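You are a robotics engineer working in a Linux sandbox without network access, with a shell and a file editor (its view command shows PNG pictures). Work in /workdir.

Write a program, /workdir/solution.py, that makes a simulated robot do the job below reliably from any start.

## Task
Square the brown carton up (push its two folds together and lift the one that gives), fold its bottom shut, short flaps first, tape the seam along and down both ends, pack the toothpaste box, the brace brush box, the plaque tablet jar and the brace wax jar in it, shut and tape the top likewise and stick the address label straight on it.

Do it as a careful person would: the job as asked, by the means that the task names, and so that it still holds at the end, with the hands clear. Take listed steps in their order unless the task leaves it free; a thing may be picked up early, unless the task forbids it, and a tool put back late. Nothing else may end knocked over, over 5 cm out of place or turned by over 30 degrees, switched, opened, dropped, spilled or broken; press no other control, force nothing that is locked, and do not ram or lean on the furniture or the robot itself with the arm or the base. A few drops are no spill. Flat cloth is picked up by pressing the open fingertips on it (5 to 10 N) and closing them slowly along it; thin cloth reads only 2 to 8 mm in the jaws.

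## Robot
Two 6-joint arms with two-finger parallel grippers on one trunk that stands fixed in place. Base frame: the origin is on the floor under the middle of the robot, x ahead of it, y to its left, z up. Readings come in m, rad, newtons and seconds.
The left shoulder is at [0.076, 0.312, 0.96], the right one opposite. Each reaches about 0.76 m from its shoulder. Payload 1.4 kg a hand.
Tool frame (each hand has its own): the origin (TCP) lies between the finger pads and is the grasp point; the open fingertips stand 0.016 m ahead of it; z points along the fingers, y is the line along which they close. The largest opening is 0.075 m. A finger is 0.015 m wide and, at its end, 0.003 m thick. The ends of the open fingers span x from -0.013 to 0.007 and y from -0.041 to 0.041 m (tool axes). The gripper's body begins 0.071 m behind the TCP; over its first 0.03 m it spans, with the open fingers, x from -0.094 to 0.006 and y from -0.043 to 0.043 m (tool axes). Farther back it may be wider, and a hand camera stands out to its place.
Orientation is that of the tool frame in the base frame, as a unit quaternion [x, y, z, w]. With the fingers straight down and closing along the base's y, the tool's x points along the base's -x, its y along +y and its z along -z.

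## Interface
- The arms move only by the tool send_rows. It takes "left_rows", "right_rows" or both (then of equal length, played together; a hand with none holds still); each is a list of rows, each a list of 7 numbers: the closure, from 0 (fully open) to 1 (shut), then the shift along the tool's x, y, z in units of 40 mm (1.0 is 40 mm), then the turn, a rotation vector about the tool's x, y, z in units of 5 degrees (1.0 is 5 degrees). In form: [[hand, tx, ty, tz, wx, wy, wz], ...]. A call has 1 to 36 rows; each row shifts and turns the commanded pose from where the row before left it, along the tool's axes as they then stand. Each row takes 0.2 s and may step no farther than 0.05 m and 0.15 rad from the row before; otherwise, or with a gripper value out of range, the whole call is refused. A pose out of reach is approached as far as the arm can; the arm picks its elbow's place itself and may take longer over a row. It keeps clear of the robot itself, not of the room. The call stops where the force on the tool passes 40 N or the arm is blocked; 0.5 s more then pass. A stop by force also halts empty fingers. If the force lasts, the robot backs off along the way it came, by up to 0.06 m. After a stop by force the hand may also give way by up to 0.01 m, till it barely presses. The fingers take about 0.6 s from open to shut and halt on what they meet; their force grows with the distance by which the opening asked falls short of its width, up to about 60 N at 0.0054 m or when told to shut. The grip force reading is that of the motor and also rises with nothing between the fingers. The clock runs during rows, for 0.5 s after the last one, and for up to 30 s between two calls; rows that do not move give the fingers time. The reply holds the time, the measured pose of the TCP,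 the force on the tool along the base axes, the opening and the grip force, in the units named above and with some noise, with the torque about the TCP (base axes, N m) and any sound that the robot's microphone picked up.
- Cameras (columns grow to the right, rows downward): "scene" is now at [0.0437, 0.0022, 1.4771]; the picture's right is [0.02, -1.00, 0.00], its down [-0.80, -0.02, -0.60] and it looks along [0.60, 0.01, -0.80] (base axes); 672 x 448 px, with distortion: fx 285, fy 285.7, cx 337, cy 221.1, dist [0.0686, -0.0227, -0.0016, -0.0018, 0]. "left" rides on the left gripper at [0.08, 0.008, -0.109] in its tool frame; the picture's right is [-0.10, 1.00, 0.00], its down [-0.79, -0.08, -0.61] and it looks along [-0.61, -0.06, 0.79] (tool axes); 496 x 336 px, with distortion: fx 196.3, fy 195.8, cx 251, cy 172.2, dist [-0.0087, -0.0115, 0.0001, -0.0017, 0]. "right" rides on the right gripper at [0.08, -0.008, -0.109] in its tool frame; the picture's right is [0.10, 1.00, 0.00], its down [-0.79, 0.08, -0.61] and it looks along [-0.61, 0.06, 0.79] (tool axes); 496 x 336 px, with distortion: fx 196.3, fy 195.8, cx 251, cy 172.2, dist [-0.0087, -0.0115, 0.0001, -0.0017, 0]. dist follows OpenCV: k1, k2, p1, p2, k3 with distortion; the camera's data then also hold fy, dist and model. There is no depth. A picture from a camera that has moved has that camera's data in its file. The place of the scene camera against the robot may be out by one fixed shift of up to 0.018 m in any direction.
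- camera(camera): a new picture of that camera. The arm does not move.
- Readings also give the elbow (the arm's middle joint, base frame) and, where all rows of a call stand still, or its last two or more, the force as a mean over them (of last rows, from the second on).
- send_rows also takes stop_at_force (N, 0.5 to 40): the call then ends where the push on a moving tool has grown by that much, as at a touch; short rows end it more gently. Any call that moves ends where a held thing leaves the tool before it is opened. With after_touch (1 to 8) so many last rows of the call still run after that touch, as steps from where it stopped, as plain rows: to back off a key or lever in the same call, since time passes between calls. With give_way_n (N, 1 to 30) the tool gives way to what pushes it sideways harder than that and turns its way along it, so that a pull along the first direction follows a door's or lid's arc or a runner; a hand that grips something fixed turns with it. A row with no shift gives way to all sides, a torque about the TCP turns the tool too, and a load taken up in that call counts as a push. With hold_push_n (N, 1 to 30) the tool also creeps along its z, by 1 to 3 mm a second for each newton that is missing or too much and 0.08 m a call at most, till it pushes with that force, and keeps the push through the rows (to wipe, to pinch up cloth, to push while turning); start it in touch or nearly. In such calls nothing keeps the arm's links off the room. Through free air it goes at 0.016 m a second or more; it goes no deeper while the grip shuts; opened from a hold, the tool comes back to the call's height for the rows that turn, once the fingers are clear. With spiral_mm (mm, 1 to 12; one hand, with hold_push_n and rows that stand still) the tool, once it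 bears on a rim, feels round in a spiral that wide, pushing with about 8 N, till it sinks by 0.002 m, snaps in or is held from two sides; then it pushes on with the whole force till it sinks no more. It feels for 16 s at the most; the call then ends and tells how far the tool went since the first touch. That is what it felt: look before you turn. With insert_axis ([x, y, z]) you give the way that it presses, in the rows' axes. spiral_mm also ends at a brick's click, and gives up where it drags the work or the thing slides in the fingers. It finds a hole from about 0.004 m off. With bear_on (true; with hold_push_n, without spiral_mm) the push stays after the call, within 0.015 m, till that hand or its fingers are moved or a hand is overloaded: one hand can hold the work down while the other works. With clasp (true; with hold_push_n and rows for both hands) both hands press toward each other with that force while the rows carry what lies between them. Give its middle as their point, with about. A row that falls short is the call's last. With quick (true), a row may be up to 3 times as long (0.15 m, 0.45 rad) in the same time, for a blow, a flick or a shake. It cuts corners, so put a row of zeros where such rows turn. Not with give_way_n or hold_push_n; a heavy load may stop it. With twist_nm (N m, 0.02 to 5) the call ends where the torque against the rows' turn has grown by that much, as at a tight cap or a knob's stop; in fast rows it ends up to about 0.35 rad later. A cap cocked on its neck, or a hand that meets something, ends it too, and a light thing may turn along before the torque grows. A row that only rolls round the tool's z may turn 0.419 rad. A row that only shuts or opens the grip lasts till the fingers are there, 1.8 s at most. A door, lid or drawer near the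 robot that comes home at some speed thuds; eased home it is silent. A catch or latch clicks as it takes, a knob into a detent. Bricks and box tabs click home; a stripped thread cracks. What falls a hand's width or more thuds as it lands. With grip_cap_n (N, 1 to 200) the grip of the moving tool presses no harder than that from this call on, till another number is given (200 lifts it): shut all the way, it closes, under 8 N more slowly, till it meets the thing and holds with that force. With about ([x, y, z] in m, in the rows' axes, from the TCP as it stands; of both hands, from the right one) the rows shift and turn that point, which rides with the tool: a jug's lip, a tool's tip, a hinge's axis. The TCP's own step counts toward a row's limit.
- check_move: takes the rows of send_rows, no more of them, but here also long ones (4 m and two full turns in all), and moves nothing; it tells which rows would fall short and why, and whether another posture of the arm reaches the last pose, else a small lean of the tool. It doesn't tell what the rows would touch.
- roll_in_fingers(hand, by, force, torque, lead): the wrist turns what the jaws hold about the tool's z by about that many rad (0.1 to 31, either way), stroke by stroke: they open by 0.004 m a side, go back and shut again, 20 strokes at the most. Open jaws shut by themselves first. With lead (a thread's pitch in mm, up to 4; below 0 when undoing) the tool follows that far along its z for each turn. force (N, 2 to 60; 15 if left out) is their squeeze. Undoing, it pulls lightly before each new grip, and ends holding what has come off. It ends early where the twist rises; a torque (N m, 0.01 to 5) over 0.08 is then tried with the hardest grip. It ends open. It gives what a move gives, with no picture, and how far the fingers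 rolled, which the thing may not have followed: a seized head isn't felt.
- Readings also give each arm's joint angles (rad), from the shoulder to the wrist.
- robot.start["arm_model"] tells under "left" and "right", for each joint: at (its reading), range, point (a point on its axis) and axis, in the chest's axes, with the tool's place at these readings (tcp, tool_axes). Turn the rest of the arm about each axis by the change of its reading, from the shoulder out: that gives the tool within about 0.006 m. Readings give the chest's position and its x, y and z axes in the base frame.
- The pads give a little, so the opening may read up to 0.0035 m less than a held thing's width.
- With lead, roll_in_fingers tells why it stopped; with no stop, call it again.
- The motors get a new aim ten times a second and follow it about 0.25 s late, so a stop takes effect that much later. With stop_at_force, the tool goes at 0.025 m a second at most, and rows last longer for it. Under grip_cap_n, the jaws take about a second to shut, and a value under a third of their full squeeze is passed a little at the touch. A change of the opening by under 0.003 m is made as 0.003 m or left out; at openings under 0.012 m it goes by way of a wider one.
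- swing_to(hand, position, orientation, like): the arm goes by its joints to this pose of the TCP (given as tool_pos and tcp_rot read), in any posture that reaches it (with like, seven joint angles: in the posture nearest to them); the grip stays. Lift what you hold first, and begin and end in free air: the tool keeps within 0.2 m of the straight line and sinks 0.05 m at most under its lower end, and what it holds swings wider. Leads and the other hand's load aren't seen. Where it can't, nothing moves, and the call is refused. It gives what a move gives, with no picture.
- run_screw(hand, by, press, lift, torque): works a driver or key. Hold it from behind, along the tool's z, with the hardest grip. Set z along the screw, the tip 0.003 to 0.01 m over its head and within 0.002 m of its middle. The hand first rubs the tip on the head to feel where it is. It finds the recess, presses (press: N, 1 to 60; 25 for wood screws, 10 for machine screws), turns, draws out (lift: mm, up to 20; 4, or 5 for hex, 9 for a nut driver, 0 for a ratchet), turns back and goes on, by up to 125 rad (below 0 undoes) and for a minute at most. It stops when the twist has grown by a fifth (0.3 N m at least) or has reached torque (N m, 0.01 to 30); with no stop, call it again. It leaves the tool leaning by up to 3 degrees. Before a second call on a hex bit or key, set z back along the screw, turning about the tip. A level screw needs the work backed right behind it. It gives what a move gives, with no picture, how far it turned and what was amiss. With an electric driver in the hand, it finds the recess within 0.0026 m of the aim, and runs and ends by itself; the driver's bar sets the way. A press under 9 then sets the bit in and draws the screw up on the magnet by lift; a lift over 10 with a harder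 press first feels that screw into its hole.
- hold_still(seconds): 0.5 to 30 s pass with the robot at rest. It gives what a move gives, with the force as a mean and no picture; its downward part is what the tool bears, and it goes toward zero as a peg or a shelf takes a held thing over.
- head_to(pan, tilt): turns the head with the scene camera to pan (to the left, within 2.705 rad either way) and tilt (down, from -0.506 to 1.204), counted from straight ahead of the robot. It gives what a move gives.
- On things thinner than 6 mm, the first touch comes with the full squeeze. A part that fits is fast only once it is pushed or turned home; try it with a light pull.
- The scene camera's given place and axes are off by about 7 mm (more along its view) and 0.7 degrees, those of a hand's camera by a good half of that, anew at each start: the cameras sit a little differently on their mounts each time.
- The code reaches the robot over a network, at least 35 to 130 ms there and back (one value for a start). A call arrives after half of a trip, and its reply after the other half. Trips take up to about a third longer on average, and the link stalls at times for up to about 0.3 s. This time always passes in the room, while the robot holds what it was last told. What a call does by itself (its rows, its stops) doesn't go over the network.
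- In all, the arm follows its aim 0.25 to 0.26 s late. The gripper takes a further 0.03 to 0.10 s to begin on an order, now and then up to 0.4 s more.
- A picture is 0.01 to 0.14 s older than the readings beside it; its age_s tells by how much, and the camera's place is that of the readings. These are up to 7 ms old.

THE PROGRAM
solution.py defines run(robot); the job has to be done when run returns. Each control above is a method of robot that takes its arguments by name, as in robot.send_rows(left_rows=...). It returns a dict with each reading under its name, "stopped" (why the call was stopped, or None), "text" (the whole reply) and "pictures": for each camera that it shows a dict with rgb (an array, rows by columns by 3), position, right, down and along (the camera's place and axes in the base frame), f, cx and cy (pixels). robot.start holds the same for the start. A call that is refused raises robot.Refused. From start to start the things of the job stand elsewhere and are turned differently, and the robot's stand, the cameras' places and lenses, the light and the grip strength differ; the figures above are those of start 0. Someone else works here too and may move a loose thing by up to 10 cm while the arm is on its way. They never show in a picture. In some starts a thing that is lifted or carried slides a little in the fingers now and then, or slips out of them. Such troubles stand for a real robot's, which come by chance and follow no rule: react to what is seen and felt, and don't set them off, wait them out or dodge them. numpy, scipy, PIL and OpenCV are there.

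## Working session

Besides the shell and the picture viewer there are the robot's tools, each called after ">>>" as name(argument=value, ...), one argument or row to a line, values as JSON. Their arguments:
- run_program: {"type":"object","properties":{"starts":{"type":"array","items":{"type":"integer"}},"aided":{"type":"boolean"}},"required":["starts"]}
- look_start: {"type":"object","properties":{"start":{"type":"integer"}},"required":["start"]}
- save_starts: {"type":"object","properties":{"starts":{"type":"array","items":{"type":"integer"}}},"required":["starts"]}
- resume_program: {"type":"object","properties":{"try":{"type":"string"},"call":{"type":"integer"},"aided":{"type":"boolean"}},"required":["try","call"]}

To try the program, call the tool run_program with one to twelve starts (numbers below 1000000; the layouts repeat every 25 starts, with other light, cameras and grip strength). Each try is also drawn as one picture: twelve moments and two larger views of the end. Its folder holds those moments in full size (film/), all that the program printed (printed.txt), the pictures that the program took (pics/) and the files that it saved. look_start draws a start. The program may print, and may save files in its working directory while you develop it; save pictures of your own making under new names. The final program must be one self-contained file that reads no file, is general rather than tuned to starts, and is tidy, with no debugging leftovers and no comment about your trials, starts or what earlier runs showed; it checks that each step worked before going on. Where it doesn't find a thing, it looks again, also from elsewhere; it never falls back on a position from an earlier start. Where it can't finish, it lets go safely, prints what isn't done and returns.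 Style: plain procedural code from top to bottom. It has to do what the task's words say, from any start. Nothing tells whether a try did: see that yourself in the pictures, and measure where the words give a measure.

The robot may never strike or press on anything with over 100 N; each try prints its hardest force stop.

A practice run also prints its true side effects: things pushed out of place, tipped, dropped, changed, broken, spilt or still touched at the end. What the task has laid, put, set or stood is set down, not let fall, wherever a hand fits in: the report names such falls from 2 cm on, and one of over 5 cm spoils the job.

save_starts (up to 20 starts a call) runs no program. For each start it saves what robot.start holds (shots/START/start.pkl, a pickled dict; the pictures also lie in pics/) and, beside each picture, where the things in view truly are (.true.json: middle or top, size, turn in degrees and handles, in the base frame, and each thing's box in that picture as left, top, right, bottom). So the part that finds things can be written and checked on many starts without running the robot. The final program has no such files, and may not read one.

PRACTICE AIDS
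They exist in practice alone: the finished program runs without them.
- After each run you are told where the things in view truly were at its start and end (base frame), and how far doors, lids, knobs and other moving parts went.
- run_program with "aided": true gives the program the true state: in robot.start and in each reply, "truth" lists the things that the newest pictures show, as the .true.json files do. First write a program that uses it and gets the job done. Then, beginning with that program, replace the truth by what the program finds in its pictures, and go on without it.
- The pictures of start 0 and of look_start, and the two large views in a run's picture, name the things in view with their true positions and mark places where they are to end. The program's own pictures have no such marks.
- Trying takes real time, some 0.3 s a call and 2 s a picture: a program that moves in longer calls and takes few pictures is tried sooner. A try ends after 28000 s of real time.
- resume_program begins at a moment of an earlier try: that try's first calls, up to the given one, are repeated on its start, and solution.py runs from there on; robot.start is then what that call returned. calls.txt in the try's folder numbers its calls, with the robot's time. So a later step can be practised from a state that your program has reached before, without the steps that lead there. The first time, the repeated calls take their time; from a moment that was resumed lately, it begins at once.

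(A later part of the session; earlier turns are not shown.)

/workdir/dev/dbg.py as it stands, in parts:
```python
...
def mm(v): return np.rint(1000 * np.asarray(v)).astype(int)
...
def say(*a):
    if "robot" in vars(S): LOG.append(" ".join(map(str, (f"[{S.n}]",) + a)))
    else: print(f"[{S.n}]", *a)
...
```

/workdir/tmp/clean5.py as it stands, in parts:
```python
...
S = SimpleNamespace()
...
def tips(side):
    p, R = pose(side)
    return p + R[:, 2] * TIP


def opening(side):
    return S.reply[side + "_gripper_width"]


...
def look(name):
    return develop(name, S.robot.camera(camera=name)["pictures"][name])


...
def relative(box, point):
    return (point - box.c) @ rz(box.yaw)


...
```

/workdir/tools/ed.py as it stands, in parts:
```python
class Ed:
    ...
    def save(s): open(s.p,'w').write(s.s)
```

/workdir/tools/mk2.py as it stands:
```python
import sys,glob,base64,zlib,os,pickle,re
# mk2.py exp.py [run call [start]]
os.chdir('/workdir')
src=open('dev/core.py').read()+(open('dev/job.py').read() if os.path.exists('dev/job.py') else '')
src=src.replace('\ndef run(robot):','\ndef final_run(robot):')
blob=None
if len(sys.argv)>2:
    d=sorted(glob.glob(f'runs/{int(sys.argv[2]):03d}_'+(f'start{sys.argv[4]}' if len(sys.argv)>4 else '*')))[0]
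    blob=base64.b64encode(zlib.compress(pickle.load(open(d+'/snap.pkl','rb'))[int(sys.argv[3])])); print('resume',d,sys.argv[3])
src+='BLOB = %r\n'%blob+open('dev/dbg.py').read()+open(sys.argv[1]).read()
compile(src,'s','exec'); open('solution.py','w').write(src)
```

View /workdir/runs/138_start5518/film.png

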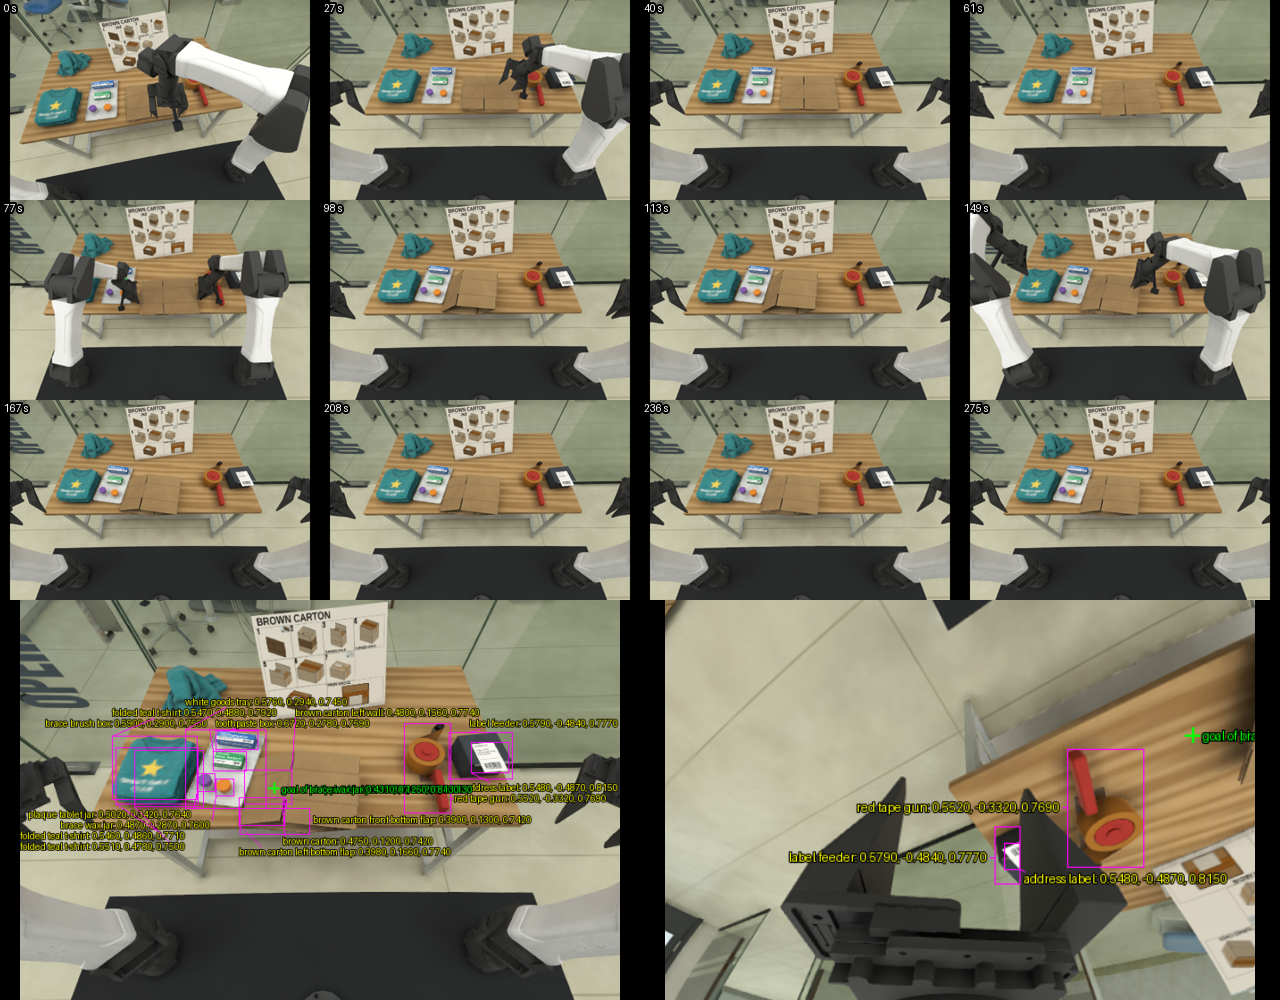

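```bash
cd /workdir && for d in runs/13[278]_*; do echo ${d##*start} $(grep -E "\] (table|2|10|20|97|free|139) \[|felt|MARK square" $d/log.txt | head -9 | cut -d' ' -f2- | sed 's/MARK square.*skew/skew/; s/ \[[^]]*\] err//' | tr -s ' ' | tr '\n' ' '); done | cut -c1-200; sed -n 40,48p runs/138_start5518/calls.txt | cut -c1-200
```

```text
2402 table [-37 115 -4] [ -36 -265 4] 2 [-37 113 -4] [ -35 -240 2] 10 [-3 5 19] 20 [-2 11 43] 97 [ 0 144 133] free [ 0 159 132] 139 [ 1 237 94] felt 135 -1 skew 99.1
2503 table [-37 113 -4] [ -37 -265 0] 2 [-38 111 -3] [ -36 -242 -1] 10 [ 3 5 21] 20 [ 4 7 41] 97 [ 1 145 134] free [ 2 158 133] 139 [ 1 239 96] felt 134 2 skew 99.7
2605 table [-37 114 -4] [ -36 -265 4] 2 [-37 112 -3] [ -35 -236 3] 10 [ 3 7 22] 20 [ 5 13 46] 97 [ 0 144 132] free [ 1 158 130] 139 [ 0 237 93] felt 136 -3 skew 95.9
2708 table [-35 113 -1] [ -35 -265 5] 2 [-35 112 -1] [ -32 -239 5] 10 [ 2 5 19] 20 [ 4 11 44] 97 [ 4 142 136] free [ 5 163 133] 139 [ 4 239 97] felt 133 3 skew 98.6
2811 table [-35 113 -2] [ -36 -266 0] 2 [-35 111 -1] [ -35 -238 -2] 10 [ 3 7 20] 20 [ 3 13 45] 97 [ 1 143 132] free [ 1 157 131] 139 [ 0 238 94] felt 135 -1 skew 100.3
2913 table [-38 113 -1] [ -35 -264 2] 2 [-38 112 -1] [ -33 -240 1] 10 [ 2 6 19] 20 [ 3 13 44] 97 [ 2 145 133] free [ 2 161 131] 139 [ 1 237 94] felt 135 -1 skew 99.6
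3014 table [-37 115 -4] [ -37 -265 0] 2 [-38 113 -4] [ -35 -236 1] 10 [ 0 6 18] 20 [ 1 11 41] 97 [ 0 142 135] free [ 0 163 133] 139 [ 2 237 97] felt 134 0 skew 98.5
3118 table [-36 115 -5] [ -37 -265 1] 2 [-38 112 -4] [ -34 -239 2] 10 [ 1 6 18] 20 [ 1 11 43] 97 [ 2 143 136] free [ 3 165 133] 139 [ 1 237 98] felt 133 2 skew 99.0
3219 table [-34 112 -1] [ -35 -265 2] 2 [-35 111 -1] [ -34 -242 3] 10 [-3 4 19] 20 [-2 9 39] 97 [ 1 144 136] free [ 2 161 134] 139 [ 1 239 97] felt 133 4 skew 98.9
3321 table [-36 115 -3] [ -36 -265 1] 2 [-37 113 -3] [ -34 -237 1] 10 [ 4 5 20] 20 [ 5 12 45] 97 [ 5 142 135] free [ 5 162 133] 139 [ -3 237 96] felt 134 1 skew 95.7
3422 table [-36 114 -3] [ -36 -265 4] 2 [-37 112 -3] [ -34 -239 5] 10 [ 0 6 21] 20 [ 0 11 43] 97 [ 1 143 134] free [ 2 160 132] 139 [ 1 238 96] felt 134 1 skew 99.5
3523 table [-36 115 -4] [ -35 -265 0] 2 [-37 113 -4] [ -38 -241 -3] 10 [ 1 6 20] 20 [ 1 12 44] 97 [ -2 141 133] free [ -2 161 131] 139 [ -2 239 95] felt 134 1 skew 99.3
3600 table [-36 114 1] [ -36 -264 1] 2 [-37 113 1] [ -35 -237 1] 10 [ 2 5 17] 20 [ 2 11 40] 97 [ 2 143 134] free [ 3 161 132] 139 [ 3 240 95] felt 134 2 skew 99.4
3701 table [-34 114 -5] [ -35 -265 0] 2 [-34 112 -5] [ -34 -241 -1] 10 [ 4 5 20] 20 [ 5 7 41] 97 [ 3 143 134] free [ 3 159 133] 139 [ 2 238 96] felt 134 0 skew 96.9
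3804 table [-35 113 -4] [ -35 -264 0] 2 [-36 110 -3] [ -33 -240 0] 10 [ 3 6 17] 20 [ 4 11 41] 97 [ 2 145 134] free [ 3 164 132] 139 [ 7 239 97] felt 133 3 skew 98.7
3906 table [-36 115 -6] [ -35 -264 1] 2 [-36 113 -5] [ -35 -242 -1] 10 [ 3 5 18] 20 [ 3 6 39] 97 [ 6 142 134] free [ 8 159 133] 139 [ -1 242 96] felt 134 5 skew 99.4
4007 table [-37 115 -4] [ -38 -264 7] 2 [-38 112 -4] [ -36 -237 7] 10 [-2 7 20] 20 [-2 14 42] 97 [ -2 144 133] free [ -1 165 131] 139 [ -2 238 95] felt 135 -1 skew 99.9
4109 table [-40 115 2] [ -36 -264 2] 2 [-40 114 3] [ -34 -233 3] 10 [ 4 6 21] 20 [ 6 10 41] 97 [ 3 144 135] free [ 3 161 133] 139 [ 2 240 96] felt 134 3 skew 97.9
4210 table [-36 113 0] [ -36 -263 0] 2 [-36 112 0] [ -34 -236 1] 10 [ 5 8 21] 20 [ 6 14 44] 97 [ 2 144 135] free [ 2 164 133] 139 [ 3 240 97] felt 133 5 skew 99.3
4312 table [-35 115 -1] [ -36 -266 0] 2 [-35 114 -1] [ -35 -241 -1] 10 [ 3 5 19] 20 [ 6 7 41] 97 [ 3 144 135] free [ 4 162 133] 139 [ 3 240 97] felt 133 4 skew 100.1
4415 table [-37 115 -4] [ -37 -264 0] 2 [-38 113 -3] [ -35 -238 1] 10 [ 1 6 19] 20 [ 1 11 44] 97 [ 0 142 135] free [ 1 163 132] 139 [ -1 236 96] felt 134 0 skew 95.6
4516 table [-36 114 -2] [ -35 -267 1] 2 [-36 113 -2] [ -33 -238 1] 10 [ 3 5 19] 20 [ 4 11 44] 97 [ 3 142 136] free [ 3 160 134] 139 [ 3 238 97] felt 133 2 skew 98.4
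4617 table [-36 113 1] [ -36 -266 3] 2 [-37 111 1] [ -35 -240 4] 10 [-1 5 18] 20 [-1 10 41] 97 [ 3 143 135] free [ 3 160 133] 139 [ 3 239 96] felt 134 2 skew 99.6
4720 table [-36 115 -7] [ -36 -265 0] 2 [-37 113 -6] [ -35 -239 1] 10 [-1 6 19] 20 [-1 12 43] 97 [ 5 143 135] free [ 6 160 134] 139 [ 1 238 97] felt 133 2 skew 99.2
4802 table [-36 115 -3] [ -35 -266 4] 2 [-37 113 -3] [ -36 -239 2] 10 [-1 7 20] 20 [-1 13 45] 97 [ 0 143 133] free [ 1 159 132] 139 [ -2 238 95] felt 135 -1 skew 99.4
4903 table [-37 113 -3] [ -35 -264 0] 2 [-38 111 -2] [ -35 -241 -2] 10 [ 5 5 20] 20 [ 6 8 42] 97 [ 3 145 133] free [ 4 157 132] 139 [ 0 239 95] felt 134 1 skew 99.8
5005 table [-36 116 -5] [ -35 -265 5] 2 [-37 113 -5] [ -33 -236 4] 10 [ 4 7 21] 20 [ 6 14 46] 97 [ 0 142 131] free [ 1 159 129] 139 [ -1 236 92] felt 136 -5 skew 96.1
5108 table [-35 114 -1] [ -35 -264 3] 2 [-36 112 -1] [ -33 -237 4] 10 [ 0 5 19] 20 [ 2 10 42] 97 [ 1 143 136] free [ 2 164 133] 139 [ 5 240 98] felt 133 5 skew 97.8
5211 table [-37 113 -1] [ -36 -266 1] 2 [-37 112 -1] [ -35 -238 -1] 10 [ 4 7 21] 20 [ 5 13 46] 97 [ 2 144 133] free [ 2 158 132] 139 [ 1 237 95] felt 135 -1 skew 99.3
5313 table [-37 113 2] [ -37 -264 0] 2 [-37 112 2] [ -35 -238 0] 10 [ 3 6 19] 20 [ 5 8 41] 97 [ 2 145 135] free [ 3 160 133] 139 [ 2 238 96] felt 134 1 skew 94.1
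5414 table [-36 115 -7] [ -38 -264 0] 2 [-38 112 -6] [ -36 -239 1] 10 [ 0 6 17] 20 [ 0 10 39] 97 [ 1 143 135] free [ 2 164 133] 139 [ -2 237 96] felt 134 1 skew 96.1
5518 table [-37 114 -4] [ -37 -267 -1] 2 [-37 112 -3] [ -34 -241 0] 10 [ 2 6 20] 20 [ 4 7 41] 97 [ 15 133 136] free [ 9 159 134] 139 [ -5 225 68] 97 [-12 138 92] free [-12 139 92]
5619 table [-34 114 -2] [ -35 -266 3] 2 [-34 113 -2] [ -34 -239 4] 10 [ 1 5 21] 20 [-1 10 43] 97 [ 1 143 136] free [ 2 160 134] 139 [ 4 239 97] felt 133 4 skew 96.1
5721 table [-36 115 -4] [ -37 -265 3] 2 [-37 114 -4] [ -34 -236 3] 10 [ 1 6 20] 20 [ 2 11 42] 97 [ 2 142 135] free [ 2 160 132] 139 [ -1 237 96] felt 134 0 skew 95.2
5822 table [-37 115 -5] [ -37 -266 0] 2 [-38 113 -5] [ -34 -237 1] 10 [ 1 6 21] 20 [ 2 11 43] 97 [ 1 143 135] free [ 2 160 133] 139 [ 2 239 97] felt 133 3 skew 98.8
5924 table [-35 114 -2] [ -36 -265 -1] 2 [-36 112 -2] [ -33 -241 -1] 10 [ 2 5 18] 20 [ 3 7 39] 97 [ 3 145 135] free [ 4 159 134] 139 [ 2 241 97] felt 133 5 skew 97.7
40 78.9 s send_rows
41 80.3 s send_rows
42 85.6 s send_rows
43 88.6 s send_rows
44 91.4 s send_rows
45 95.1 s send_rows
46 97.9 s send_rows
47 98.1 s camera
48 102.0 s send_rows
```

```bash
cd /workdir && cat > dev/eg.py <<'E'
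def main():
    S.reply = S.robot.start
    say(mm(relative(S.box, tips("right"))), mm(relative(S.box, tips("left"))), S.box.c, S.box.yaw, opening("right"))
    for n in ("scene", "left", "right"): look(n)
E
python3 tools/mk2.py dev/eg.py 138 42 5518
```

```text
resume runs/138_start5518 42
```

>>> resume_program(
  try="138_start5518",
  call=42,
)

```text
start 5518: the program ran to its end; ended at 86 s after 3 calls; force stops 0; side effects: pk carton right is still touched; pk carton left is still touched; picture: runs/139_start5518/film.png
truly, at the start (base frame, m): brown carton middle [0.508, 0.019, 0.742], turned -91.0 degrees; toothpaste box middle [0.665, 0.252, 0.759], turned -92.0 degrees; brown carton inside top [0.463, 0.02, 0.813], turned -91.0 degrees; brace brush box middle [0.582, 0.255, 0.755], turned -92.0 degrees; plaque tablet jar middle [0.488, 0.297, 0.764], turned -92.0 degrees; brace wax jar middle [0.486, 0.219, 0.76], turned -92.0 degrees; address label middle [0.548, -0.487, 0.815], turned -85.0 degrees; folded teal t-shirt middle [0.544, 0.482, 0.792], turned -90.0 degrees; folded teal t-shirt middle [0.545, 0.483, 0.771], turned -89.0 degrees; brown carton back bottom flap middle [0.419, -0.12, 0.751], turned to 0.0 degrees (shut 90.0, open 0.0); folded teal t-shirt middle [0.549, 0.476, 0.75], turned -91.0 degrees; brown carton front bottom flap middle [0.421, 0.02, 0.742], turned to 0.0 degrees (shut 90.0, open 0.0); brown carton left bottom flap middle [0.426, 0.05, 0.748], turned to 0.0 degrees (shut 90.0, open 0.0); brown carton back wall middle [0.506, -0.121, 0.751], turned to 178.0 degrees (shut 90.0, open 0.0); brown carton left wall middle [0.508, 0.049, 0.748], turned to 2.0 degrees (shut 90.0, open 0.0); brown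 carton back top flap middle [0.592, -0.122, 0.751], turned to 0.0 degrees (shut 90.0, open 0.0)
truly, at the end (base frame, m): brown carton middle [0.479, 0.026, 0.743], turned -88.0 degrees; toothpaste box middle [0.665, 0.252, 0.759], turned -92.0 degrees; brace brush box middle [0.582, 0.255, 0.755], turned -92.0 degrees; plaque tablet jar middle [0.488, 0.297, 0.764], turned -92.0 degrees; brace wax jar middle [0.486, 0.219, 0.76], turned -92.0 degrees; brown carton left bottom flap middle [0.392, 0.128, 0.814], turned to -0.0 degrees (shut 90.0, open 0.0); brown carton left wall middle [0.474, 0.13, 0.815], turned to 92.0 degrees (shut 90.0, open 0.0); brown carton right wall middle [0.482, -0.073, 0.814], turned to 92.0 degrees (shut 90.0, open 0.0); brown carton right bottom flap middle [0.399, -0.076, 0.813], turned to -0.1 degrees (shut 90.0, open 0.0); brown carton front bottom flap middle [0.393, 0.023, 0.742], turned to 1.0 degrees (shut 90.0, open 0.0); brown carton back wall middle [0.477, 0.031, 0.886], turned to 88.0 degrees (shut 90.0, open 0.0); brown carton back bottom flap middle [0.391, 0.028, 0.885], turned to 0.0 degrees (shut 90.0, open 0.0); brown carton right top flap middle [0.564, -0.07, 0.816], turned to -0.1 degrees (shut 90.0, open 0.0); brown carton left top flap middle [0.557, 0.133, 0.816], turned to -0.0 degrees (shut 90.0, open 0.0); brown carton back top flap middle [0.563, 0.034, 0.888], turned to 0.0 degrees (shut 90.0, open 0.0); white goods tray middle [0.567, 0.255, 0.745], turned -92.0 degrees
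truly, parts that move: brown carton back bottom flap turns from 90 (shut) to 0 (open) degrees: 0 at the start, 0 to 0 on the way, 0 at the end; brown carton front bottom flap turns from 90 (shut) to 0 (open) degrees: 0 at the start, 0 to 1 on the way, 1 at the end; brown carton left bottom flap turns from 90 (shut) to 0 (open) degrees: 0 at the start, 0 to 0 on the way, -0 at the end; brown carton back wall turns from 90 (shut) to 0 (open) degrees: 178 at the start, 88 to 178 on the way, 88 at the end; brown carton left wall turns from 90 (shut) to 0 (open) degrees: 2 at the start, 2 to 92 on the way, 92 at the end; brown carton back top flap turns from 90 (shut) to 0 (open) degrees: 0 at the start, 0 to 0 on the way, 0 at the end; brown carton left top flap turns from 90 (shut) to 0 (open) degrees: 0 at the start, 0 to 0 on the way, -0 at the end; brown carton front top flap turns from 90 (shut) to 0 (open) degrees: 0 at the start, 0 to 0 on the way, 0 at the end
```

```bash
cd /workdir && sed -n 560,720p dev/job.py
```

```text
            else:
                topple_gun()
            find_carton(S.box, reach=0.08)
    raise Trouble("the tape gun cannot be fetched")


def put_gun_back():
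    park_gun()
    move_gun("plain", S.home)
    gun = find_gun()
    require(size(gun.c - S.home.c) < 0.035 and abs(wrap(gun.yaw - S.home.yaw)) < 20, "the tape gun is not back in its place")


# ---------------------------------------------------------------- squaring the carton up

def slide(points, goals, turns, force):
    """Press both shut hands on the carton at two points and slide them to two goals."""
    swing(**{s: at(s, points[s] + 0.09 * Z, turns[s], gap=0) for s in SIDES})
    go(**{s: at(s, points[s] + 0.02 * Z, turns[s]) for s in SIDES})
    go(**{s: [at(s, points[s] - 0.002 * Z, turns[s]), at(s, points[s], turns[s], -force * Z)] for s in SIDES}, step=0.005)
    lag = {s: np.zeros(3) for s in SIDES}
    for share in (0.34, 0.67, 1, 1, 1):
        wanted = goals(share)
        go(**{s: at(s, wanted[s] + lag[s], turns[s], -force * Z) for s in SIDES}, step=0.01)
        errors = {s: (wanted[s] - tips(s)) * V(1, 1, 0) for s in SIDES}
        lag = {s: lag[s] + 0.8 * errors[s] for s in SIDES}
        if share == 1 and max(map(size, errors.values())) < 0.004:
            break
    go(**{s: at(s, tips(s), turns[s], -force / 2 * Z) for s in SIDES}, step=0.012)
    go(**{s: at(s, tips(s) + 0.06 * Z, turns[s]) for s in SIDES}, step=0.02)


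def drag(box, c, yaw, spots, turns, force):
    """Slide the carton to a place and yaw by pressing on two spots of it."""
    def goals(share):
        moved = carton(box.c + share * (c - box.c), box.yaw + share * (yaw - box.yaw), box.skew)
        return {s: within(moved, *spots[s]) for s in SIDES}
    slide(goals(0), goals, turns, force)
    box.c, box.yaw = on_table(c), yaw


def make_room():
    """Bring the gun and the flat carton apart, so that a hand fits at each fold."""
    S.gun = find_gun()
    behind = S.spot[0] + 0.13 - hub(S.gun)[0]
    beside = S.gun.c[1] + 0.066 * abs(sin(S.gun.yaw)) - (S.spot[1] - 0.335)
    if behind > 0.012 or beside > 0.008:
        move_gun("plain", SimpleNamespace(c=on_table(V(S.gun.c[0] + max(behind, 0), min(S.gun.c[1], S.spot[1] - 0.335))), yaw=0, side=1))
    for _ in range(3):
        box = find_carton(S.box, skew=0.2, flaps=0.3)
        if size(box.c - S.spot) < 0.015 and abs(box.yaw) < 6:
            return
        drag(box, S.spot, 0, {"left": (0, 0.04, 0.01), "right": (0, -0.17, 0.012)},
             {"left": lean(-45, 15), "right": lean(20, 15)}, 4)
    box = find_carton(S.box, skew=0.2, flaps=0.3)
    require(size(box.c - S.spot) < 0.03 and abs(box.yaw) < 12, "the flat carton does not slide")


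# Angle of the lifted wall, push toward the left fold, push down, and the hand's tilt.
RAISING = ((26, 14, 0, 19.5), (32, 11, 0, 19.5), (45, 8, 0, 19.5), (58, 6, 0, 23), (70, 5, 0, 27), (80, 4.5, 0, 31),
           (90, 4.5, 3, 31), (97, 4.5, 9, 31))
OVERBENDING = ((105, 3, 8.5, 31), (115, 1, 7.5, 31), (125, 0, 6.5, 31), (133, 0, 6, 31), (139, 0, 6, 31))


def square_up():
    """The left hand stops the left fold. The right one pushes the right fold toward it, lifts it and overbends it."""
    if S.box.skew > 165:
        make_room()
    box, opened = S.box, 180 - S.box.skew
    G, x = rz(box.yaw), -0.035
    RL, RR = G @ lean(-90, 26, -90), G @ lean(90, 19.5, 90)
    start = V(x, -0.242, 0)

    def stop(push, down=18):
        return at("left", within(box, x, 0.111, 0.002), RL, G @ V(0, -push, -down))

    def arc(angle, push, down=0, tilt=19.5, clear=0.0):
        risen = V(0, WIDTH * (1 - cos(angle)), WIDTH * sin(angle) - 0.005)
        force = push * unit(V(0, WIDTH + LENGTH, 0) - risen) - down * Z
        return at("right", within(box, *(start + risen + V(0, -clear, clear))), G @ lean(90, tilt, 90), G @ force, 0.015)

    def fold():
        return relative(box, tips("right")) - start

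    swing(left=at("left", within(box, x, 0.114, 0.07), RL, gap=0), right=arc(opened, 0, clear=0.06), wait=1)
    require(glance("left") and size(S.box.c - box.c) < 0.012, "the carton has moved")
    go(left=at("left", within(box, x, 0.112, 0.018), RL), right=arc(opened, 0, clear=0.022), step=0.02)
    go(left=[at("left", within(box, x, 0.111, 0.002), RL, 4 * RL[:, 2]), stop(0)], step=0.005)
    if opened < 15:
        go(right=at("right", within(box, x, -0.266, 0.002), RR, 3 * RR[:, 2]), step=0.005)
        start[2] = relative(box, tips("right"))[2]; tr("table", mm(relative(box, tips("left"))), mm(relative(box, tips("right"))))
        go(right=at("right", within(box, x, -0.238, start[2] - 0.002), RR, G @ V(0, 3, -3)), step=0.005)
        start[1] = relative(box, tips("left"))[1] - 0.353
        go(left=stop(4), right=arc(2, 7, 2), step=0.005)
        start[1] += fold()[1]; tr("2", mm(relative(box, tips("left"))), mm(relative(box, tips("right"))))
        go(left=stop(5), right=arc(8, 7), step=0.005)
        go(left=stop(12), right=arc(10, 18), step=0.01, turn=2.3); tr("10", mm(fold()))
        require(fold()[1] < 0.025, "the finger slipped off the carton's fold")
        go(right=arc(20, 17), step=0.006, turn=2.3); tr("20", mm(fold()))
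        require(fold()[1] < 0.035, "the finger slipped off the carton's fold")
    go(left=[stop(7)] * 3 + [stop(4, 14)], right=[arc(*stage) for stage in RAISING if stage[0] > opened], step=0.01, turn=2.3); tr("97", mm(fold()))
    go(left=[at("left", within(box, x, 0.135, 0.04), RL), at("left", within(box, x, 0.25, 0.12), RL),
             at("left", within(box, x, 0.33, 0.2), G @ lean(-90, 10, -90))], step=0.03); tr("free", mm(fold()))
    go(right=[arc(*stage) for stage in OVERBENDING], step=0.01); tr("139", mm(fold()))
    bent = 180 - np.degrees(np.arcsin(min((fold()[2] + 0.005) / WIDTH, 1)))
    slid = fold()[1] - WIDTH * (1 - cos(bent))
    start[1] += slid
    go(right=[arc(angle, 0, 1, 31) for angle in (130, 120, 110, 100)] + [arc(95, 0, 0, 35, clear=0.04)], step=0.015)
    box = recheck(variant(c=within(box, 0, slid + 0.005, 0), skew=max(235 - bent, 99)), skew=6); say("  felt", round(bent), mm(slid))
    require(box.skew < 106, "the carton did not stay square")


def pinching(slant, pitch):
    """Jaws that close across a level flap from the front left, then pitched down toward the far side."""
    return rot(Y, pitch) @ lean(-slant, 90, 90)


def stand_up():
    """Pinch the uppermost near flap of the lying carton and swing the carton onto its far end."""
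    if not S.box.lying:
        return
    box, yaw, lower = S.box, 10, S.box.lower
    G, spot = rz(box.yaw), V(-0.095, 0.01, 0)
    roof, R = carton_quads(box)[0].mean(0), rz(box.yaw) @ pinching(47, 30)
    middle, goal = roof - 0.0718 * Z, S.stand
    foot = HINGE[0] + (BOARD if lower else FLAP[0])

    def swung(share, clear=0.012, over=0):
        c, B = middle + share * (goal - middle), rz(box.yaw + share * (yaw - box.yaw))
        c[2] = TABLE + foot * sin(90 * share) + 0.0735 * cos(90 * share) + clear
        return at("left", c + B @ rot(Y, 90 * share) @ (spot + 0.0718 * Z), B @ pinching(47, max(30, 90 * share + over)))

    swing(left=at("left", roof + G @ (spot + V(-0.05, 0.02, 0.06)), R, gap=0.056), wait=1)
    require(glance("left") and size(S.box.c - box.c) < 0.012, "the carton has moved")
    go(left=[at("left", roof + G @ (spot + shift), R) for shift in (V(-0.04, 0.015, -0.008), V(0, 0, -0.008))], step=0.015)
    go(left=at("left", roof + G @ (spot + V(0.004, 0, 0.012)), R, gap=0.015), step=0.005)
    grip("left", 0, cap=20, thing="carton"); tr("pinched", opening("left"))
    go(left=[swung(share) for share in (0.1, 0.2, 0.33, 0.5)] + [swung(share, 0.02, 8) for share in (0.65, 0.8, 1)], step=0.015, turn=5.7); tr("hang")
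    go(left=swung(1, -0.002), step=0.005, turn=2.3); tr("down")
    grip("left", 0.05)
    p, R = aim("left")
    go(left=(p - 0.07 * R[:, 2], R), step=0.02)
    recheck(carton(goal, yaw, box.skew + 4 * (not lower), lower=lower), reach=0.06, skew=4)


def variant(**changes):
    return SimpleNamespace(**{**vars(S.box), **changes})


def best_angle(views, box, flap):
    """The carton with one flap at whichever of its usual angles fits all the views best."""
    def merit(rival):
        expect(rival, place=0.005, yaw=2, skew=1, flaps=5)
        return sum(sight(view, shape_of(rival)).score for view in views)

    angles = [box.upper[flap]] + [angle for angle in (0, 27, 52, 88) if abs(angle - box.upper[flap]) > 12]
    return max((changed(box, np.r_[np.zeros(4), (angle - box.upper[flap]) * np.eye(4)[flap]]) for angle in angles), key=merit)


def recheck(guess, *doubtful, reach=0.05, **doubts):
    """Find the opened carton in the scene picture, look at it from both hands, and read the doubtful flaps' angles."""
```

```bash
cd /workdir && ls runs/139_start5518/pics/ && cat runs/138_start5518/log.txt | head -80
```

```text
057_scene.json
057_scene.png
058_left.json
058_left.png
059_right.json
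059_right.png
[3]   scene ['47/57', '51/60', '52/60', '51/60', '49/58'] 0.66
[10]   sight left 37/0.33/62 [1 7 2] [ 2.8 -0.6 -1.9] [0 1]
[10]   sight left 49/0.40/84 [-1  0  0] [ 0.   0.2 -0. ] [0 0]
[10]   sight left 25/0.28/46 [2 1 2] [-0.3 -0.  -0.2] [-1  0]
[17]   sight right 42/0.44/78 [-6  4 -4] [ 1.4 -0.2 -3.3] [2 2]
[17]   sight right 45/0.45/83 [-1  1  0] [ 0.1 -0.   0.1] [0 0]
[17]   sight right 37/0.42/67 [-1 -1  0] [-0.1 -0.  -0.4] [0 0]
[18]   scene ['51/60', '50/58', '50/58', '47/55', '48/56'] 0.60
[19]   gun scene (array([ 470, -336]), -9, 1, 0) [np.float64(2.25), np.float64(1.75), np.float64(1.38), np.float64(1.78)]
[19] park [ 415 -445  740] 63
[19] MARK cal [507  24] yaw -0.3 skew 178.0 [0 0 0 0] err  
[20]   gun scene (array([ 468, -336]), -9, 1, 0) [np.float64(2.25), np.float64(1.75), np.float64(1.41), np.float64(1.78)]
[21]   scene ['53/62', '49/59', '49/58', '50/60', '47/56'] 0.64
[31]   scene ['56/66', '57/66', '56/66', '53/62', '51/61'] 0.77
[33]   sight left 50/0.50/96 [ 1 -1  0] [-0.1 -0.1 -0.1] [-1  1]
[36] table [-37 114  -4] [ -37 -267   -1]
[38] 2 [-37 112  -3] [ -34 -241    0]
[40] 10 [ 2  6 20]
[41] 20 [ 4  7 41]
[42] 97 [ 15 133 136]
[43] free [  9 159 134]
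[44] 139 [ -5 225  68]
[47]   scene ['-1/27', '8/34', '5/31', '8/35', '13/31'] 0.35
[52]   sight left 11/0.08/16 [ 2 -1  1] [-0.3 -0.2  0. ] [-2  0]
[52] MISHAP the carton has moved square_up:1223 recheck:1286
[52] then
[53]   scene ['19/37', '3/21', '14/33', '6/25', '13/32', '6/31', '10/28', '10/28', '2/18', '-2/15', '9/32', '2/21', '14/34', '1/17', '15/33', '11/34', '62/79', '62/79', '54/70', '56/73', '19/37', '3/21', '7/26', '12/31', '15/33'] 0.64
[54]   scene ['74/91', '73/90', '70/88', '67/84', '69/86'] 0.70
[59]   sight left 40/0.46/77 [0 0 1] [-0.2 -0.   0.2] [0 0]
[59]   sight right 20/0.37/37 [ 0  1 -3] [ 0.2  0.3 -0.2] [0 0]
[59] MARK again [476 113] yaw -5.5 skew 133.7 [ 0 -1 -5  0] err  
[61]   sight left 48/0.43/87 [0 0 0] [-0.2 -0.2 -0.3] [0 0]
[64] 97 [-12 138  92]
[65] free [-12 139  92]
[66] 139 [ -8 221  55]
[69]   scene ['9/28', '11/29', '8/26', '15/30', '16/32'] 0.35
[74]   sight left 12/0.06/12 [ 0  0 -1] [ 0.  -0.   0.1] [0 0]
[74] MISHAP the carton has moved square_up:1223 recheck:1286
[74] then
[75]   scene ['5/31', '14/29', '13/28', '11/25', '2/28', '4/30', '13/27', '7/23', '8/22', '10/25', '5/30', '77/88', '71/82', '72/83', '70/81', '4/29', '6/23', '10/27', '-1/13', '15/32', '13/30', '2/20', '11/27', '12/28', '2/23'] 0.73
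[76]   scene ['80/91', '78/89', '75/86', '76/88', '73/84'] 0.76
[81]   sight left 32/0.41/61 [0 1 1] [-0.2 -0.   0.3] [0 0]
[81]   sight right 27/0.44/48 [-1 -1  0] [-0.2  0.1 -0. ] [1 1]
[81] MARK again [480 125] yaw -8.6 skew 154.8 [ 1  1 -6  0] err  
[83]   sight left 46/0.38/81 [1 1 0] [-0.1 -0.1 -0.1] [-1  0]
[86] 97 [-10 140  87]
[87] free [-10 140  87]
[88] 139 [ -5 219  54]
[91]   scene ['9/29', '13/29', '12/29', '10/27', '6/24'] 0.36
[96]   sight left 13/0.10/19 [1 0 0] [ 0.2 -0.  -0. ] [-1  0]
[96] MISHAP the carton has moved square_up:1223 recheck:1286
[96] then
[97]   scene ['18/36', '15/32', '11/29', '9/26', '-1/18', '5/32', '13/28', '15/30', '17/32', '17/31', '10/34', '74/86', '71/83', '65/77', '69/81', '4/30', '11/27', '1/16', '8/25', '7/23', '3/33', '13/30', '9/26', '12/30', '11/28'] 0.77
[98]   scene ['77/90', '77/89', '73/85', '74/87', '71/84'] 0.73
[103]   sight left 32/0.44/65 [ 0 -1  1] [-0.1  0.   0.2] [0 0]
[103]   sight right 29/0.56/61 [0 0 0] [-0.2  0.  -0.1] [0 0]
[103] MARK again [476 127] yaw -7.1 skew 155.5 [ 2  1 -6 -1] err  
[105]   sight left 49/0.43/87 [ 0  0 -1] [-0.1 -0.2 -0.1] [0 0]
[108] 97 [-14 141  87]
[109] free [-14 141  87]
[110] 139 [ -9 220  54]
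[113]   scene ['10/29', '8/27', '12/29', '17/33', '16/32'] 0.42
[118]   sight left 14/0.08/16 [ 1 -1  0] [ 0.1  0.  -0. ] [-1  0]
[118] MISHAP the carton has moved square_up:1223 recheck:1286
[118] then
[118] GAVE UP the carton has moved
```

```bash
cd /workdir && python3 -c "
from PIL import Image
a=[Image.open('runs/139_start5518/pics/'+n) for n in ('057_scene.png','058_left.png','059_right.png')]
a=[a[0].resize((1344,896))]+[i.resize((744,504)) for i in a[1:]]
m=Image.new('RGB',(1488,1400))
m.paste(a[0],(0,0));m.paste(a[1],(0,896));m.paste(a[2],(744,896));m.save('tmp/m.png')"
```

```text
(no output)
```

View /workdir/tmp/m.png

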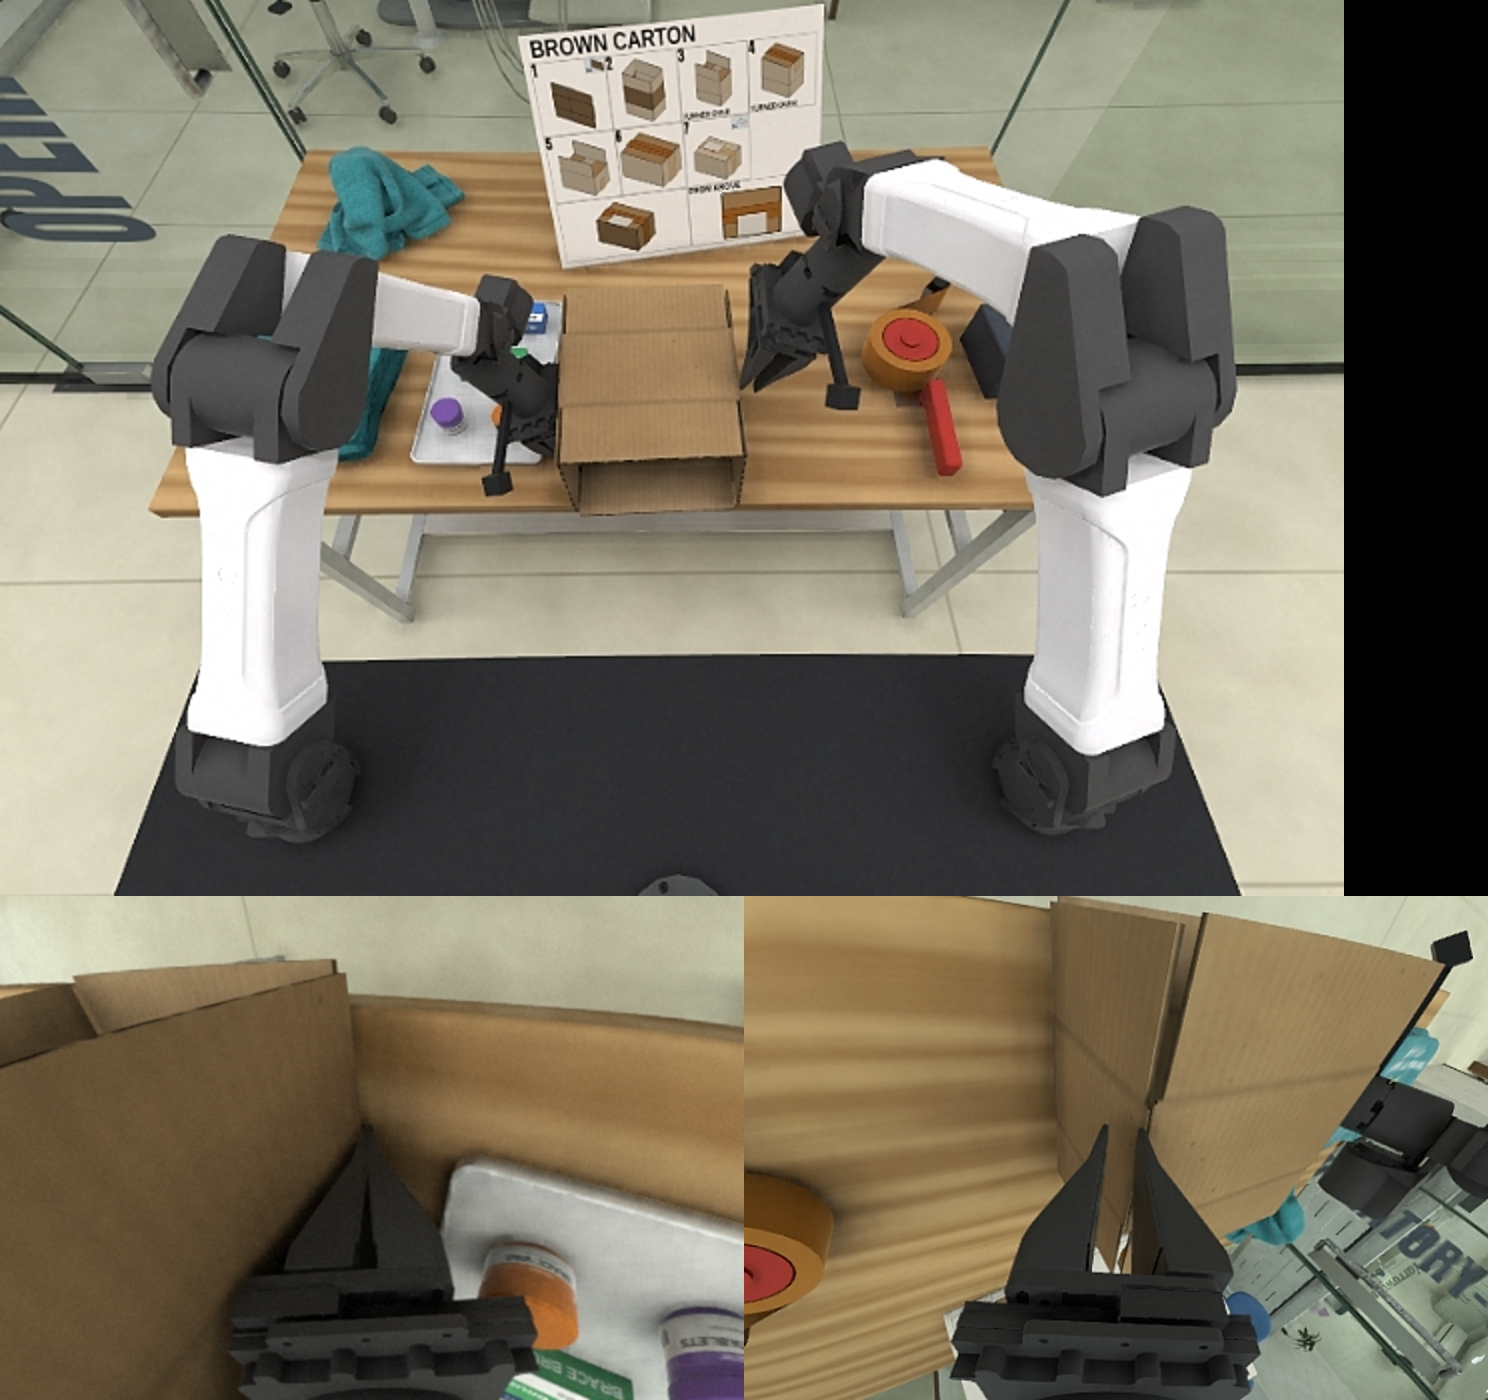

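```bash
cd /workdir && cat dev/eg.py; cat dev/e2.py; cat tools/mk2.py; grep -n "^def at" -A22 dev/core.py; grep -n "^def go" -A50 dev/core.py
```

```text
def main():
    S.reply = S.robot.start
    say(mm(relative(S.box, tips("right"))), mm(relative(S.box, tips("left"))), S.box.c, S.box.yaw, opening("right"))
    for n in ("scene", "left", "right"): look(n)
def main():
    final_run(S.robot)
import sys,glob,base64,zlib,os,pickle,re
# mk2.py exp.py [run call [start]]
os.chdir('/workdir')
src=open('dev/core.py').read()+(open('dev/job.py').read() if os.path.exists('dev/job.py') else '')
src=src.replace('\ndef run(robot):','\ndef final_run(robot):')
blob=None
if len(sys.argv)>2:
    d=sorted(glob.glob(f'runs/{int(sys.argv[2]):03d}_'+(f'start{sys.argv[4]}' if len(sys.argv)>4 else '*')))[0]
    blob=base64.b64encode(zlib.compress(pickle.load(open(d+'/snap.pkl','rb'))[int(sys.argv[3])])); print('resume',d,sys.argv[3])
src+='BLOB = %r\n'%blob+open('dev/dbg.py').read()+open(sys.argv[1]).read()
compile(src,'s','exec'); open('solution.py','w').write(src)
193:def at(side, point, R, force=None, gap=None):
194-    """A way point with the fingertips at a point, pushing with a force, and the jaws this far apart."""
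195-    p = point - R[:, 2] * TIP
196-    if force is not None:
197-        p, R = loaded(side, p, R, (V(*force), point))
198-    return p, R, gap
199-
200-
201-# ---------------------------------------------------------------- moving
202-
203-REST = {side: (V(0.24, -0.46 * s, 1.0), rz(-35 * s) @ DOWN) for side, s in MIRROR.items()}
204-
205-
206-def read_pose(side):
207-    return V(*S.reply[side + "_tool_pos"]), Rotation.from_quat(S.reply[side + "_tcp_rot"]).as_matrix()
208-
209-
210-def pose(side):
211-    return true_pose(side, *read_pose(side))
212-
213-
214-def aim(side):
215-    return true_pose(side, *S.aim[side])
296:def go(left=None, right=None, step=0.04, turn=7.0, wait=0, **options):
297-    """Straight lines of each hand's working point, by at most step metres and turn degrees a row."""
298-    def leg(side, a, b):
299-        pivot = S.pivot[side]
300-        shift = max(size(b[0] + b[1] @ pivot - a[0] - a[1] @ pivot), size(b[0] - a[0]))
301-        return max(shift / step, size(turn_of(a[1].T @ b[1])) / turn), lambda f: between(a, b, f, pivot)
302-    travel({"left": left, "right": right}, leg, wait, options)
303-
304-
305-def swing(left=None, right=None, wait=0, **options):
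306-    """Straight lines in joint space, for long ways through free air."""
307-    def leg(side, a, b):
308-        q, r = joints(side, *a[:2]), joints(side, *b[:2])
309-        way = [links(side, q + f * (r - q))[:2] for f in np.linspace(0, 1, 9)]
310-        steps = max(max(size(n[0] - m[0]) / 0.043, size(turn_of(m[1].T @ n[1])) / 7.5) for m, n in zip(way, way[1:]))
311-        return 8 * steps, lambda f: b[:2] if f == 1 else links(side, q + f * (r - q))[:2]
312-    travel({"left": left, "right": right}, leg, wait, options)
313-
314-
315-def grip(side, gap, cap=200, wait=3, thing=None):
316-    """Move the jaws alone, and note what they hold from now on."""
317-    S.held[side] = None
318-    try:
319-        go(**{side: (*aim(side), gap)}, wait=wait, grip_cap_n=cap)
320-    finally:
321-        S.held[side] = thing
322-
323-
324-def rest(*sides, height=0.985):
325-    """Straight up out of the work, then out of the scene camera's view. There the readings keep the summed rows from drifting."""
326-    ways = {}
327-    for side in sides or SIDES:
328-        p, R = aim(side)
329-        if size(p - REST[side][0]) > 0.02:
330-            high = [V(p[0], p[1], z) for z in np.arange(p[2], height, 0.02) if room(side, V(p[0], p[1], z), R) > 0]
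331-            ways[side] = [(high[-1] if high else p, R), REST[side]]
332-    if ways:
333-        swing(**ways)
334-    for side in ways:
335-        S.aim[side] = between(S.aim[side], read_pose(side), 0.3, np.zeros(3))
336-
337-
338-# ---------------------------------------------------------------- seeing
339-
340-def camera_pose(name, picture, x):
341-    p, R = V(*picture["position"]), np.array([picture["right"], picture["down"], picture["along"]], float).T
342-    if name == "scene":
343-        return p + x[:3], turned(x[3:6]) @ R
344-    offset, mount = S.mount[name]
345-    R = R @ mount.T
346-    p, R = true_pose(name, p - R @ offset, R, x)
```

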